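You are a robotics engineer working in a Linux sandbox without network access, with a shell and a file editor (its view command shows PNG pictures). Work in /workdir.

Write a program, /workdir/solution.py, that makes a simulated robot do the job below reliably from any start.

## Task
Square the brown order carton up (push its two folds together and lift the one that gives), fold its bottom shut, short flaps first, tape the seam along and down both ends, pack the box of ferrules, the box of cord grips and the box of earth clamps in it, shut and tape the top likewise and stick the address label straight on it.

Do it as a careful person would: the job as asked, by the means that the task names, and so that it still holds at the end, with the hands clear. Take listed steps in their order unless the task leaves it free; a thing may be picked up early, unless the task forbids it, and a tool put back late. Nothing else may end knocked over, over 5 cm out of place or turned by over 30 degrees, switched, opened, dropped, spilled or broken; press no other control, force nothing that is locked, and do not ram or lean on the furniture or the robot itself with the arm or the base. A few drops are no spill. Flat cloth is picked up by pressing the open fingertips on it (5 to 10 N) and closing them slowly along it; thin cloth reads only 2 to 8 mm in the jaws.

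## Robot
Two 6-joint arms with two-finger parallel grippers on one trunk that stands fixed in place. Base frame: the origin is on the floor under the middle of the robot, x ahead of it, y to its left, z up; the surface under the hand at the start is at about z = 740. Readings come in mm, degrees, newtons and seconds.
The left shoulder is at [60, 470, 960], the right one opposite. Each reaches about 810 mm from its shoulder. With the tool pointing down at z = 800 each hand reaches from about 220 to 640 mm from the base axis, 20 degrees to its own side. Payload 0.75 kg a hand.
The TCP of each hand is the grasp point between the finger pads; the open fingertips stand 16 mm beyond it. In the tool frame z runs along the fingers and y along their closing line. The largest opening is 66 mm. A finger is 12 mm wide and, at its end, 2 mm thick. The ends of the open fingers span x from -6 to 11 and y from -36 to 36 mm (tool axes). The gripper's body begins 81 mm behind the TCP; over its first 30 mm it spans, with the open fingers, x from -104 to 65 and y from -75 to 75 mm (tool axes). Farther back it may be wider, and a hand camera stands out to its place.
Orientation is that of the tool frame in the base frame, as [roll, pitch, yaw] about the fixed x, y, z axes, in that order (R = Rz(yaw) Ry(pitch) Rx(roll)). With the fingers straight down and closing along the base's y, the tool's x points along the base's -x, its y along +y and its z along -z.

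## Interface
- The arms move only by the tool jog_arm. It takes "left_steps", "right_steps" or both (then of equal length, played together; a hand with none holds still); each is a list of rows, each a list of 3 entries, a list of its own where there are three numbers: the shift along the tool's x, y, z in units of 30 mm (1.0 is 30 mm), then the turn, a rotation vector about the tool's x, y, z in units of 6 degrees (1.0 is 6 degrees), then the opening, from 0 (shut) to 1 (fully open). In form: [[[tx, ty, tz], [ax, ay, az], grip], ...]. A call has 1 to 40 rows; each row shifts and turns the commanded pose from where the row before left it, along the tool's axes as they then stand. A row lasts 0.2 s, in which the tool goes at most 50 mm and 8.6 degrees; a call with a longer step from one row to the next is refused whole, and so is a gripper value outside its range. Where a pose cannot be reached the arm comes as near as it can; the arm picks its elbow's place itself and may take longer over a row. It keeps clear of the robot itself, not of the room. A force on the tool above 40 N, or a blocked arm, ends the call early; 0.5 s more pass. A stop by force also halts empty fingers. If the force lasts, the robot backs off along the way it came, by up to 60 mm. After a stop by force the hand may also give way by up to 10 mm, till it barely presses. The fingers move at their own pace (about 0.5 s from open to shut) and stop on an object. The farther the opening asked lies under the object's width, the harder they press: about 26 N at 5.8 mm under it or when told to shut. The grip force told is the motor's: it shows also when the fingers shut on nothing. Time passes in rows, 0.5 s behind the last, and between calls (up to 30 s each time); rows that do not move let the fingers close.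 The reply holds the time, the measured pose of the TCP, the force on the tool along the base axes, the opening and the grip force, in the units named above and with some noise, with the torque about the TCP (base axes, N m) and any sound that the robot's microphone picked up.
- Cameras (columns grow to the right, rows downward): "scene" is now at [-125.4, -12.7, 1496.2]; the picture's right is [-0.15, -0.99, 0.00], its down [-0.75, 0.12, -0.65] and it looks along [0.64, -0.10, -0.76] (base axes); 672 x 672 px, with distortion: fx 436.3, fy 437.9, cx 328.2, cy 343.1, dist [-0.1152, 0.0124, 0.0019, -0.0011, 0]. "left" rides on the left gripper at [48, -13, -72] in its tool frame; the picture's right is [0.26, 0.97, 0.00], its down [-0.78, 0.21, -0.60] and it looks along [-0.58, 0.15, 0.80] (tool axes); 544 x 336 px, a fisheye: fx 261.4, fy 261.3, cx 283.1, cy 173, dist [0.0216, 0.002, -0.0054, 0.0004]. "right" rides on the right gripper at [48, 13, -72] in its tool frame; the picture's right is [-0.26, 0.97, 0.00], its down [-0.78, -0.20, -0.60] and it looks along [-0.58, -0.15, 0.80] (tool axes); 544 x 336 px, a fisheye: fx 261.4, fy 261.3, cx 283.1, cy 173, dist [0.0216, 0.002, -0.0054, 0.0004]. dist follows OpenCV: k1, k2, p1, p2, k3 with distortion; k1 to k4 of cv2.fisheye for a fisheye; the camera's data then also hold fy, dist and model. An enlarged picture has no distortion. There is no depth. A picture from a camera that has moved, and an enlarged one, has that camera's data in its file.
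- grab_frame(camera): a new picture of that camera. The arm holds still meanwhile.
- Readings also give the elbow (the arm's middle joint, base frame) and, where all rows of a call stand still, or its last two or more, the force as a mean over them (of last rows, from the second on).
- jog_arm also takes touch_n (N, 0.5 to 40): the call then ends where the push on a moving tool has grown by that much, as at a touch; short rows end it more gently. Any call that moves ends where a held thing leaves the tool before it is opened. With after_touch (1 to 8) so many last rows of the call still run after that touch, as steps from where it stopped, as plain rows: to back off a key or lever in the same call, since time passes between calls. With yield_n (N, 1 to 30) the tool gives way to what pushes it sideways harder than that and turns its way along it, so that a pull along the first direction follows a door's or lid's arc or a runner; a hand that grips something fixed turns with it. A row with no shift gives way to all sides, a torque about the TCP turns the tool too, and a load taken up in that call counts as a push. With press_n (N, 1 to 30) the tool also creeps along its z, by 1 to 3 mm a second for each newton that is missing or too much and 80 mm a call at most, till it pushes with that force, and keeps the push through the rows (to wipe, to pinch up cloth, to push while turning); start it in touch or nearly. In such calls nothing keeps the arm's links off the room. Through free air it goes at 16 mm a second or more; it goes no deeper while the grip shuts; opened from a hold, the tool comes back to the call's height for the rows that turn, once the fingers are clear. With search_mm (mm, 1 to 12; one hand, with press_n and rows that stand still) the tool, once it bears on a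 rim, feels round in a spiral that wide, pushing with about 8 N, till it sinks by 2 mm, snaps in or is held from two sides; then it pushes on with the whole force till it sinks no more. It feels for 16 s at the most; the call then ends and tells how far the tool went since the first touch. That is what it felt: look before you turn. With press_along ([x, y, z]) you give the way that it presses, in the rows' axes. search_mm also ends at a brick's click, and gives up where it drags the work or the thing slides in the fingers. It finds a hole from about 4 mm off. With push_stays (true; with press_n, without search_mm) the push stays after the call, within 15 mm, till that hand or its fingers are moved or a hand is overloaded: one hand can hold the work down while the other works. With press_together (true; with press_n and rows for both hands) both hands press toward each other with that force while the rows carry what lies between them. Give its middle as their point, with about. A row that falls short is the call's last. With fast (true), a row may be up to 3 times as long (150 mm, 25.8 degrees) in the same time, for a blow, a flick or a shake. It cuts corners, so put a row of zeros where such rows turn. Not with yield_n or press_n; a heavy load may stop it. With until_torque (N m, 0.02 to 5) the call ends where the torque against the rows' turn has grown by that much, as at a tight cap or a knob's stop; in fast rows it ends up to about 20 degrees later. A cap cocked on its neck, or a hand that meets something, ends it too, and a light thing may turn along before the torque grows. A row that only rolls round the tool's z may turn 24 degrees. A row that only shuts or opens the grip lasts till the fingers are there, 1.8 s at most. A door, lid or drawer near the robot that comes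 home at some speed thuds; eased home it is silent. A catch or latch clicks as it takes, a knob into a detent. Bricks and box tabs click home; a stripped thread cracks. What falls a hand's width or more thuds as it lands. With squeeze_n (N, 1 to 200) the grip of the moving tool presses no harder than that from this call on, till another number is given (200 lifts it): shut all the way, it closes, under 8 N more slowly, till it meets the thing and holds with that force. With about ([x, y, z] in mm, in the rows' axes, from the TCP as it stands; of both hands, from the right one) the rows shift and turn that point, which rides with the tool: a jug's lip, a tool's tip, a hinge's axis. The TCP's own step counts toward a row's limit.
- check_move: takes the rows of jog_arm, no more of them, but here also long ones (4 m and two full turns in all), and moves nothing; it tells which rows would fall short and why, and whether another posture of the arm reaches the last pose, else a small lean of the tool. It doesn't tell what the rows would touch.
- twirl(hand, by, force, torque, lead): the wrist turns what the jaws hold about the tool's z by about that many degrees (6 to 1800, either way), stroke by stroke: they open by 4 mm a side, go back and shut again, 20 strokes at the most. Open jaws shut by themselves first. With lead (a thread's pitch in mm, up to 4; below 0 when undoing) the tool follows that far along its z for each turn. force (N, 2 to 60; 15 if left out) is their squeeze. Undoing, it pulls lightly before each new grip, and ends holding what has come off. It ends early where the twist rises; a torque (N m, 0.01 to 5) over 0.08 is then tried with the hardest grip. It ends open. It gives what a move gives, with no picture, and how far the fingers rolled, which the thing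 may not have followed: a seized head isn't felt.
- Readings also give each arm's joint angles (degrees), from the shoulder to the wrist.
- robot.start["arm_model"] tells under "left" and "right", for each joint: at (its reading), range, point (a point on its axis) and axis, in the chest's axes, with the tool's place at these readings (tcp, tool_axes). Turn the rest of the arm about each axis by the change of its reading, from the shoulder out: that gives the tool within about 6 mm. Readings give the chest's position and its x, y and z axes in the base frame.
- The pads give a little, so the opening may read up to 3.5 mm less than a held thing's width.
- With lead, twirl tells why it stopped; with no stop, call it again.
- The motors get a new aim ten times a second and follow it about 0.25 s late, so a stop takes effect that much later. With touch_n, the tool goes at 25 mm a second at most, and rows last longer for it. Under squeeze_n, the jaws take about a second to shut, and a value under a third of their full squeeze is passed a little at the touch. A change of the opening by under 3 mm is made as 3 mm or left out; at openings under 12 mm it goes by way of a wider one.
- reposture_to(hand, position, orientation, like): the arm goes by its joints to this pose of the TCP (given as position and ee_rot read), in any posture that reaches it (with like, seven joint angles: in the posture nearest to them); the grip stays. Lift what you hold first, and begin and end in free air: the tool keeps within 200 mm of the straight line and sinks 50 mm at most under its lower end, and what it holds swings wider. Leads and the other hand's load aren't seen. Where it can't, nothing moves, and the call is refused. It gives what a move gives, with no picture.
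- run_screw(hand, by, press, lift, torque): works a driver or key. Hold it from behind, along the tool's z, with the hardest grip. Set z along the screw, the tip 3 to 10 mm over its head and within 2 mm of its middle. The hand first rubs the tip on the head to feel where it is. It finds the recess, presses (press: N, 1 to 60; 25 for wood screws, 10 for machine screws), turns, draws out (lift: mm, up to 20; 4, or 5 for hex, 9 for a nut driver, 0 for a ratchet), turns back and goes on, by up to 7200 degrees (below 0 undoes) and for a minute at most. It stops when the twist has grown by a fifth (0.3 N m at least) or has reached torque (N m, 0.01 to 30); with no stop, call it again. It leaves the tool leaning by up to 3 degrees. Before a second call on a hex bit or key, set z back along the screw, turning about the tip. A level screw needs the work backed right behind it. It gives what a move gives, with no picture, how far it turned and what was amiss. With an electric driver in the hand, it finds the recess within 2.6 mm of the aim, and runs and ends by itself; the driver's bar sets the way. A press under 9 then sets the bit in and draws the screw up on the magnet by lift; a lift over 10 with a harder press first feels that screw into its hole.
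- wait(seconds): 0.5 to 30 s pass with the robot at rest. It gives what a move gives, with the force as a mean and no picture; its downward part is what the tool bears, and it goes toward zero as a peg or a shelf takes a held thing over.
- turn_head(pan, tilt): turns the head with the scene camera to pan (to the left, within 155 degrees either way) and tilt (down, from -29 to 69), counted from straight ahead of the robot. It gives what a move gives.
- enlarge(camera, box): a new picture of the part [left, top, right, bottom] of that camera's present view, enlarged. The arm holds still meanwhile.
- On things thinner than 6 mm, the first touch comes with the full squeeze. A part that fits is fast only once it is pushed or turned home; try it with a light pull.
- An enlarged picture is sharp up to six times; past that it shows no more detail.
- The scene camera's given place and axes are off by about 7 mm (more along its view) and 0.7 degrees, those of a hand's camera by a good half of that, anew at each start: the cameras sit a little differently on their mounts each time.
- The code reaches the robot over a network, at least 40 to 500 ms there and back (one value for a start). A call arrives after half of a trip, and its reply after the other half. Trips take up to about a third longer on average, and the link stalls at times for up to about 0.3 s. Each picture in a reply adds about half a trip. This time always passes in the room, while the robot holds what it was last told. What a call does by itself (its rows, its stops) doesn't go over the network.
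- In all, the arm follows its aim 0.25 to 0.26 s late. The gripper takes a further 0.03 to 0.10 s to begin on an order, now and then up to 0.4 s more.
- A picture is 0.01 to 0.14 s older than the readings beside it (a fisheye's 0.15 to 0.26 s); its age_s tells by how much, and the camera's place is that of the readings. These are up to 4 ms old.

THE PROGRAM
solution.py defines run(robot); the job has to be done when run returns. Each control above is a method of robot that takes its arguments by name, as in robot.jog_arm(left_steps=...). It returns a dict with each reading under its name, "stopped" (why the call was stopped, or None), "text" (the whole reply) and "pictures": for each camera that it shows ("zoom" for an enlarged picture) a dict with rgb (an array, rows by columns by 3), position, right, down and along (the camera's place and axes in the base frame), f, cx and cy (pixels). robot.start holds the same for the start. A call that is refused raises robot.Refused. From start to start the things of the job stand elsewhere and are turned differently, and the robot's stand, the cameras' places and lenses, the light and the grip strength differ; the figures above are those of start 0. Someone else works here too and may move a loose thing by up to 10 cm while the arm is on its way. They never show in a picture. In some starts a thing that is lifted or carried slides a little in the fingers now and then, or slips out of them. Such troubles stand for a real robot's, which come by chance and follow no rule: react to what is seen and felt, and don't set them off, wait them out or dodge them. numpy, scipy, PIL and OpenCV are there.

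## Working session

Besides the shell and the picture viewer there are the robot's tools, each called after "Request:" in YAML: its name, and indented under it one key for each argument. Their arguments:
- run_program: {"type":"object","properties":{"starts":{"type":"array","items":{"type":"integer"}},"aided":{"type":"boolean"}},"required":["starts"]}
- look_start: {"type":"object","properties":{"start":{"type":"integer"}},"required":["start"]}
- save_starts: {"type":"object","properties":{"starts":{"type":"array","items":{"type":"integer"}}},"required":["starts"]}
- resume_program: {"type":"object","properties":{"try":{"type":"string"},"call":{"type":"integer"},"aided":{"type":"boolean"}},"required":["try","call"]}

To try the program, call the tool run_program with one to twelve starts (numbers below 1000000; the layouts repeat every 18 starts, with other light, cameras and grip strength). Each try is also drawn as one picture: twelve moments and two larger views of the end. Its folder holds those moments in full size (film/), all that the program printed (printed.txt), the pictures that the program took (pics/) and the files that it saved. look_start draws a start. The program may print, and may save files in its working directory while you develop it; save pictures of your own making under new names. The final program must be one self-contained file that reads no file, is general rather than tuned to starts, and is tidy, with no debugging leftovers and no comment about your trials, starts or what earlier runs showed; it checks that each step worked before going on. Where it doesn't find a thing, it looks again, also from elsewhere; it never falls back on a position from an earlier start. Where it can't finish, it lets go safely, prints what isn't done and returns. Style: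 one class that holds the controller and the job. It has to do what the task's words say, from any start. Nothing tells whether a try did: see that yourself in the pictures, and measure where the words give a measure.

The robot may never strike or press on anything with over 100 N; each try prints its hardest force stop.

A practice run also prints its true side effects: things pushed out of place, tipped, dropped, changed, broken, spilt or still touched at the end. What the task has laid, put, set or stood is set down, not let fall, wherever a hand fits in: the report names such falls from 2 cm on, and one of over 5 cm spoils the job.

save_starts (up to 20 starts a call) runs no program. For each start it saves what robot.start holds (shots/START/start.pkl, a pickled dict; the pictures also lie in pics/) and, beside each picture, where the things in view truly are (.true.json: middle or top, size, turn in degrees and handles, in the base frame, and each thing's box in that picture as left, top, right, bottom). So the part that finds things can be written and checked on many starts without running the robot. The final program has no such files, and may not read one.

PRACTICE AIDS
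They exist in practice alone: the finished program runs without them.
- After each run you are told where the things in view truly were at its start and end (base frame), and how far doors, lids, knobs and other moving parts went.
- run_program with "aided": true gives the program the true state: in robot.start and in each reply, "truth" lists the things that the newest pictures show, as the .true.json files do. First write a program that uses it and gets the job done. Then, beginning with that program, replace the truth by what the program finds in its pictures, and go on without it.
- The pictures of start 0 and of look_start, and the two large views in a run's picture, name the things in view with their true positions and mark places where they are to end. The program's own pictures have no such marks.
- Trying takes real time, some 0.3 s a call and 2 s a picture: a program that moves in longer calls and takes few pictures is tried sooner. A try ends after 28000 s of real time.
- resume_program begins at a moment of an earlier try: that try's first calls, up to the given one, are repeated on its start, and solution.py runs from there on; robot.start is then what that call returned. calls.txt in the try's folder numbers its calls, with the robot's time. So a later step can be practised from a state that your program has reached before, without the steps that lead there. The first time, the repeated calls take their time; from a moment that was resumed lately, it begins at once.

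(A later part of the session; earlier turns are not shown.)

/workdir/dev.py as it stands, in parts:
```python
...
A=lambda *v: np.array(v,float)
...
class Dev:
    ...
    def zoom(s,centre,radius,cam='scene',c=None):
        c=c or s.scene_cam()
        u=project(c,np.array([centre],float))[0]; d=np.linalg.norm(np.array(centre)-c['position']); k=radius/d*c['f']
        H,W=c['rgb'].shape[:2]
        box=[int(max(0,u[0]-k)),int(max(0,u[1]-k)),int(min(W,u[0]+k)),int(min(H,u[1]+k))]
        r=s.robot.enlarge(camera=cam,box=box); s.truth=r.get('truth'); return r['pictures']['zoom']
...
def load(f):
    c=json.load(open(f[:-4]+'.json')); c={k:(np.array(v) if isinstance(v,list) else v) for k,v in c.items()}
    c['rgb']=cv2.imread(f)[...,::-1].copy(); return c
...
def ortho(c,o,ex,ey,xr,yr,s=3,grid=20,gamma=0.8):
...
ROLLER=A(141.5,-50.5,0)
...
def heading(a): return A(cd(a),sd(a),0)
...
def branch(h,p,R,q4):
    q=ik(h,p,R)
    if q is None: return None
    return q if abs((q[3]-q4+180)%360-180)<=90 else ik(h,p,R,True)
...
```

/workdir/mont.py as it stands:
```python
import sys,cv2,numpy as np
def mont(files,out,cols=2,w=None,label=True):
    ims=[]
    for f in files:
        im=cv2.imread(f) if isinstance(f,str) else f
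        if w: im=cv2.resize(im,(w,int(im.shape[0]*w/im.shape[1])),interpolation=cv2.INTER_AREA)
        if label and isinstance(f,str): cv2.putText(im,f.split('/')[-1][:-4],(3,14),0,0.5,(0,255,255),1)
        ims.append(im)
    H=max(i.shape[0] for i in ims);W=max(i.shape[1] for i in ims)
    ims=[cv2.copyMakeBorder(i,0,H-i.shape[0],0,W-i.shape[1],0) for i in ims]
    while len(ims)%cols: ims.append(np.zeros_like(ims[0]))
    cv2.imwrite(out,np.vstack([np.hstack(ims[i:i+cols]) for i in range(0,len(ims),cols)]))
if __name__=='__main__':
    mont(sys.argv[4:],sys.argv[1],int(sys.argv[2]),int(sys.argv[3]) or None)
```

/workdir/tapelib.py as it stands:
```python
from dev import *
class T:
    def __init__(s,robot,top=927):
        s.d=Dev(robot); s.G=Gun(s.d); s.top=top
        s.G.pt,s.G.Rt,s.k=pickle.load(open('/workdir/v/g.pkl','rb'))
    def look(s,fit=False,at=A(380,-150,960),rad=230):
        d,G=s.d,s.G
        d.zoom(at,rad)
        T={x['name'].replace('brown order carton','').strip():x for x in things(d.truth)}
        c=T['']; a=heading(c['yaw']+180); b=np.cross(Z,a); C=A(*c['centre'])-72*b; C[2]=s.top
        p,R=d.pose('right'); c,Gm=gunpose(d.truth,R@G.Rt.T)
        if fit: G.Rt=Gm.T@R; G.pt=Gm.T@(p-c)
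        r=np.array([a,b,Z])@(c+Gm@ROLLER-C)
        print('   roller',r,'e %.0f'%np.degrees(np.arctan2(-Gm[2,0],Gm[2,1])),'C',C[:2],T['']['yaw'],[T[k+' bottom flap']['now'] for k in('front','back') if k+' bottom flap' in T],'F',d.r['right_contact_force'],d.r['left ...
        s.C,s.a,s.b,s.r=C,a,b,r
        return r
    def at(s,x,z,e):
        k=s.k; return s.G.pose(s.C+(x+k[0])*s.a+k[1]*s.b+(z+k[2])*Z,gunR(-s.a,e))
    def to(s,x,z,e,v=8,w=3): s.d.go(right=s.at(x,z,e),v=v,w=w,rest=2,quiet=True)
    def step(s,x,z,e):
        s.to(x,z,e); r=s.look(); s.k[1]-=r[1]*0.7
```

View /workdir/v/a.png

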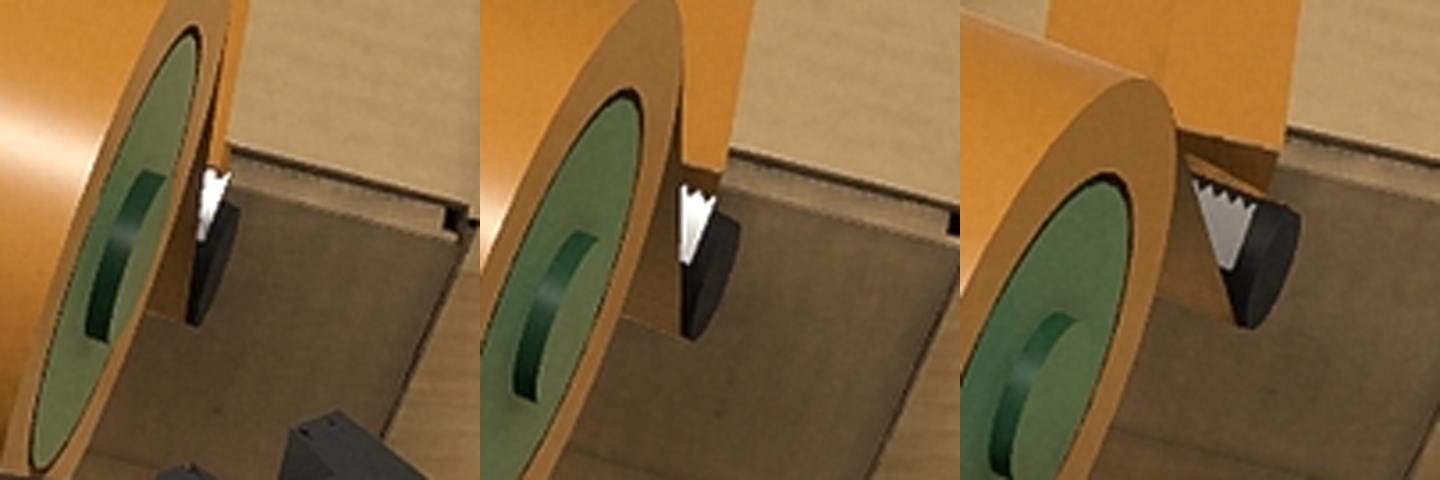

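```bash
cd /workdir; grep -n "43[0-9]\.[0-9] s" runs/065_start3/calls.txt; python3 - <<'E'
import re
s=open('tapelib.py').read()
s=s.replace("""'C',C[:2],T['']['yaw'],[T[k+' bottom flap']['now'] for k in('front','back') if k+' bottom flap' in T],'F',d.r['right_contact_force'],d.r['left_contact_force'],np.round(d.q('right')).astype(int))""",
"""'yaw %.0f roll %.0f'%(57.3*Gm[:,2]@a,57.3*Gm[2,2]),'C',C[:2],T['']['yaw'],'dq',d.q('right')-branch('right',*d.cmd['right'],d.q('right')[3]))""")
open('tapelib.py','w').write(s)
E
cat > solution.py <<'E'
import sys; sys.path.insert(0,'/workdir')
from tapelib import *
def run(robot):
    t=T(robot); d=t.d; r=t.look(True); a,b=t.a,t.b
    p,R=d.cmd['right']; Gm=R@t.G.Rt.T; t.k=np.array([a,b,Z])@(p+Gm@(ROLLER-t.G.pt)-t.C)-r; print(t.k)
    t.step(-130,-20,14)
    for x in (-118,-112,-106): t.step(x,-20,14)
    for z in (-32,-44,-56,-68,-80): t.step(-106,z,14)
    t.to(-170,-50,20); t.look(); 
E
```

```text
234:234 430.2 s jog_arm
235:235 430.5 s enlarge
236:236 433.1 s jog_arm
237:237 433.4 s enlarge
238:238 435.2 s jog_arm
239:239 437.1 s jog_arm
240:240 437.4 s enlarge
241:241 439.4 s jog_arm
242:242 439.7 s enlarge
```

Request:
resume_program:
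  try: "065_start3"
  call: 236
  aided: true

```text
start 3: the program ran to its end; ended at 457 s after 22 calls; force stops 0; side effects: oc carton front bottom is still touched; oc gun is still touched; picture: runs/067_start3/film.png
truly, at the start (base frame, mm): brown order carton middle [385.0, -100.0, 742.0], turned -75.0 degrees; box of ferrules middle [299.0, 115.0, 765.0], turned -87.0 degrees; brown order carton inside top [337.0, -113.0, 813.0], turned -75.0 degrees; box of cord grips middle [391.0, 115.0, 766.0], turned -94.0 degrees; box of earth clamps middle [483.0, 115.0, 764.0], turned -88.0 degrees; address label middle [470.0, 266.0, 815.0], turned -87.0 degrees; order tray middle [391.0, 115.0, 745.0], turned -90.0 degrees; brown order carton left bottom flap middle [293.0, -93.0, 748.0], turned to 0.0 degrees (shut 90.0, open 0.0); brown order carton front bottom flap middle [297.0, -124.0, 742.0], turned to 0.0 degrees (shut 90.0, open 0.0); brown order carton left wall middle [377.0, -71.0, 748.0], turned to 2.0 degrees (shut 90.0, open 0.0); label feeder middle [503.0, 268.0, 777.0], turned -87.0 degrees; brown order carton left top flap middle [462.0, -48.0, 748.0], turned to 0.0 degrees (shut 90.0, open 0.0); brown order carton back bottom flap middle [333.0, -259.0, 751.0], turned to 0.0 degrees (shut 90.0, open 0.0); brown order carton front top flap middle [473.0, -76.0, 742.0], turned to 0.0 degrees (shut 90.0, open 0.0); brown order carton back wall middle [421.0, -235.0, 751.0], turned to 178.0 degrees (shut 90.0, open 0.0); brown order carton back top flap middle [510.0, -211.0, 751.0], turned to 0.0 degrees (shut 90.0, open 0.0)
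truly, at the end (base frame, mm): brown order carton middle [412.0, -73.0, 866.0], turned 167.0 degrees; box of ferrules middle [299.0, 115.0, 765.0], turned -87.0 degrees; brown order carton inside top [396.0, -143.0, 916.0], turned 167.0 degrees; box of cord grips middle [391.0, 115.0, 766.0], turned -94.0 degrees; box of earth clamps middle [483.0, 115.0, 764.0], turned -88.0 degrees; address label middle [470.0, 266.0, 815.0], turned -87.0 degrees; brown order carton right bottom flap middle [330.0, -128.0, 918.0], turned to 90.3 degrees (shut 90.0, open 0.0); green tape gun middle [123.0, -85.0, 964.0], turned -15.0 degrees; brown order carton front bottom flap middle [404.0, -108.0, 922.0], turned to 90.4 degrees (shut 90.0, open 0.0); brown order carton right wall middle [295.0, -119.0, 866.0], turned to 88.9 degrees (shut 90.0, open 0.0); brown order carton back bottom flap middle [385.0, -177.0, 923.0], turned to 88.8 degrees (shut 90.0, open 0.0); brown order carton left bottom flap middle [459.0, -157.0, 918.0], turned to 90.1 degrees (shut 90.0, open 0.0); brown order carton back wall middle [377.0, -212.0, 866.0], turned to 91.1 degrees (shut 90.0, open 0.0); brown order carton right top flap middle [295.0, -119.0, 779.0], turned to -0.0 degrees (shut 90.0, open 0.0); brown order carton front top flap middle [412.0, -74.0, 775.0], turned to 2.5 degrees (shut 90.0, open 0.0); brown order carton left wall middle [494.0, -166.0, 866.0], turned to 88.9 degrees (shut 90.0, open 0.0)
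truly, parts that move: brown order carton left bottom flap turns from 90 (shut) to 0 (open) degrees: 0 at the start, 0 to 91.4 on the way, 90.1 at the end; brown order carton front bottom flap turns from 90 (shut) to 0 (open) degrees: 0 at the start, 0 to 90.4 on the way, 90.4 at the end; brown order carton left wall turns from 90 (shut) to 0 (open) degrees: 2 at the start, 2 to 88.9 on the way, 88.9 at the end; brown order carton left top flap turns from 90 (shut) to 0 (open) degrees: 0 at the start, 0 to 0 on the way, 0 at the end; brown order carton back bottom flap turns from 90 (shut) to 0 (open) degrees: 0 at the start, 0 to 90.5 on the way, 88.8 at the end; brown order carton front top flap turns from 90 (shut) to 0 (open) degrees: 0 at the start, 0 to 2.6 on the way, 2.5 at the end; brown order carton back wall turns from 90 (shut) to 0 (open) degrees: 178 at the start, 91.1 to 178 on the way, 91.1 at the end; brown order carton back top flap turns from 90 (shut) to 0 (open) degrees: 0 at the start, 0 to 0 on the way, 0 at the end
state restored (0.799999999999983, '433.1_-78_139.pkl')
   roller [-118.6   -0.7   -9.1] e 22 yaw -11 roll 5 C [ 395.8 -143.2] 167.0 dq [ 0.5  0.4  0.8 -0.6 -0.5  1.8]
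[1.8 2.2 4.8]
   roller [-125.8   -1.2  -20.3] e 14 yaw -1 roll -1 C [ 395.8 -143.2] 167.0 dq [-0.2  0.7 -0.1 -0.3 -0.5  1.3]
   roller [-116.    -0.4  -22. ] e 14 yaw -1 roll 0 C [ 395.8 -143.2] 167.0 dq [ 0.4  1.5 -0.1 -0.3 -0.9  1.7]
   roller [-115.8    0.7  -25.2] e 14 yaw -0 roll -0 C [ 395.8 -143.2] 167.0 dq [ 1.1  1.8 -0.1 -0.4 -1.1  2.2]
   ! heard: rip
   roller [-117.     5.3  -28.9] e 16 yaw 1 roll -1 C [ 395.8 -143.2] 167.0 dq [ 1.6  1.9 -0.3 -0.5 -0.9  2.4]
   roller [-116.     1.8  -36.5] e 17 yaw 1 roll -1 C [ 395.8 -143.2] 167.0 dq [ 1.2  0.5 -0.3 -0.6 -0.4  2.3]
   ! heard: rip
   roller [-116.4    0.2  -49.7] e 18 yaw -0 roll -2 C [ 395.8 -143.2] 167.0 dq [ 1.1  0.5 -0.2 -0.8 -0.5  2.5]
   roller [-115.5   -1.7  -61.5] e 17 yaw -0 roll -1 C [ 395.8 -143.2] 167.0 dq [ 1.1  0.7 -0.3 -0.9 -0.5  2.5]
   roller [-115.7   -0.7  -73.5] e 17 yaw -0 roll -1 C [ 395.8 -143.2] 167.0 dq [ 1.1  0.5 -0.1 -0.9 -0.4  2.1]
   roller [-116.6   -0.7  -87.7] e 18 yaw -0 roll -1 C [ 395.8 -143.2] 167.0 dq [ 1.2  0.6 -0.1 -1.  -0.5  2.2]
   roller [-166.3   -8.5  -62.4] e 22 yaw -2 roll 0 C [ 395.8 -143.2] 167.0 dq [-0.2  2.2  0.6 -0.8 -0.8  2.1]
```

```bash
cd /workdir; python3 mont.py v/a.png 2 640 $(ls runs/067_start3/pics/*.png | tail -2)
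```

```text
(no output)
```

View /workdir/v/a.png

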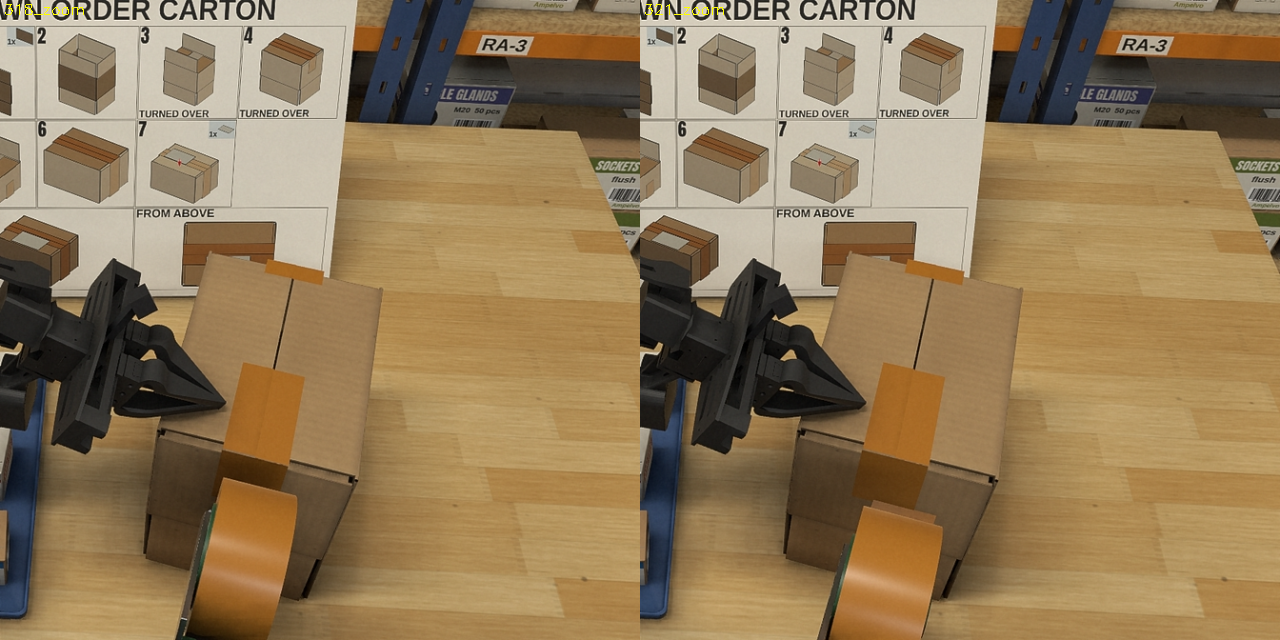

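```bash
cd /workdir
python3 - <<'E'
from dev import *
import glob
c=load(sorted(glob.glob('runs/067_start3/pics/*zoom.png'))[-1]); a=heading(-13); b=np.cross(Z,a); C=A(395.8,-143.2,927)
i1=ortho(c,C-104*a,-b,Z,(-100,100),(-200,30),s=3); i2=ortho(c,C,-b,a,(-100,100),(-115,115),s=3)
cv2.imwrite('v/a.png',np.hstack([i1,i2]))
E
```

```text
(no output)
```

View /workdir/v/a.png

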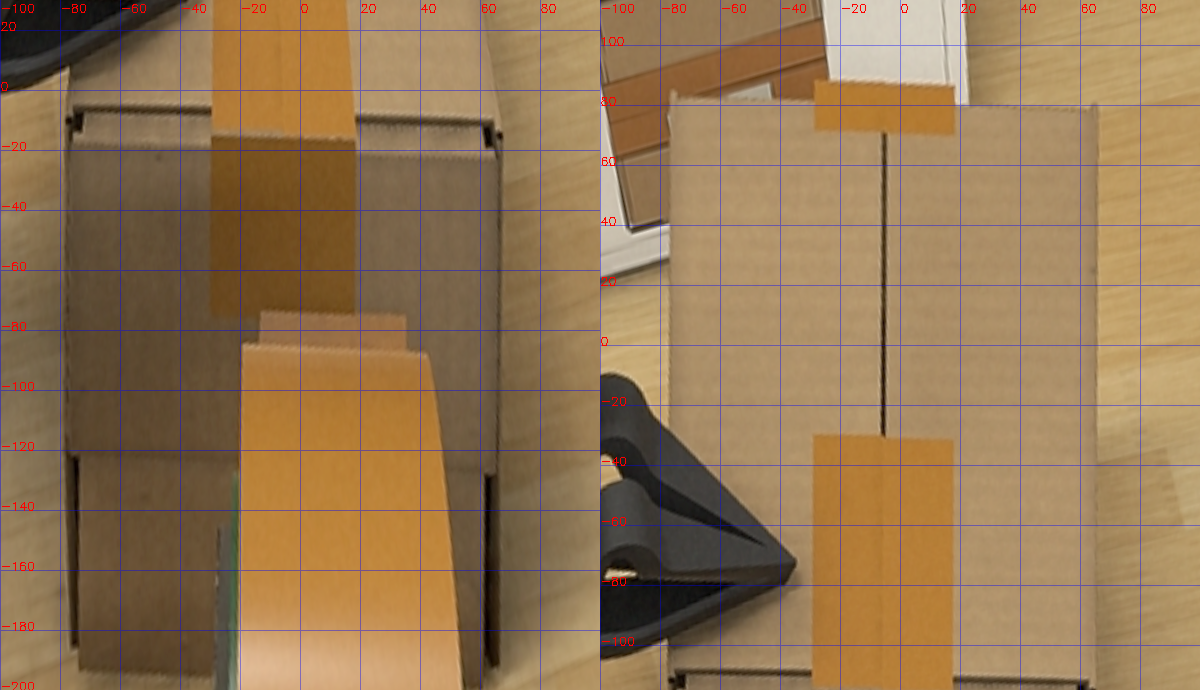

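```bash
cd /workdir; ls; ls runs | tail -5
```

```text
__pycache__
dev.py
mont.py
pics
runs
shots
solution.py
start0
states
t1.py
tapelib.py
v
063_start3
064_start3
065_start3
066_start3
067_start3
```

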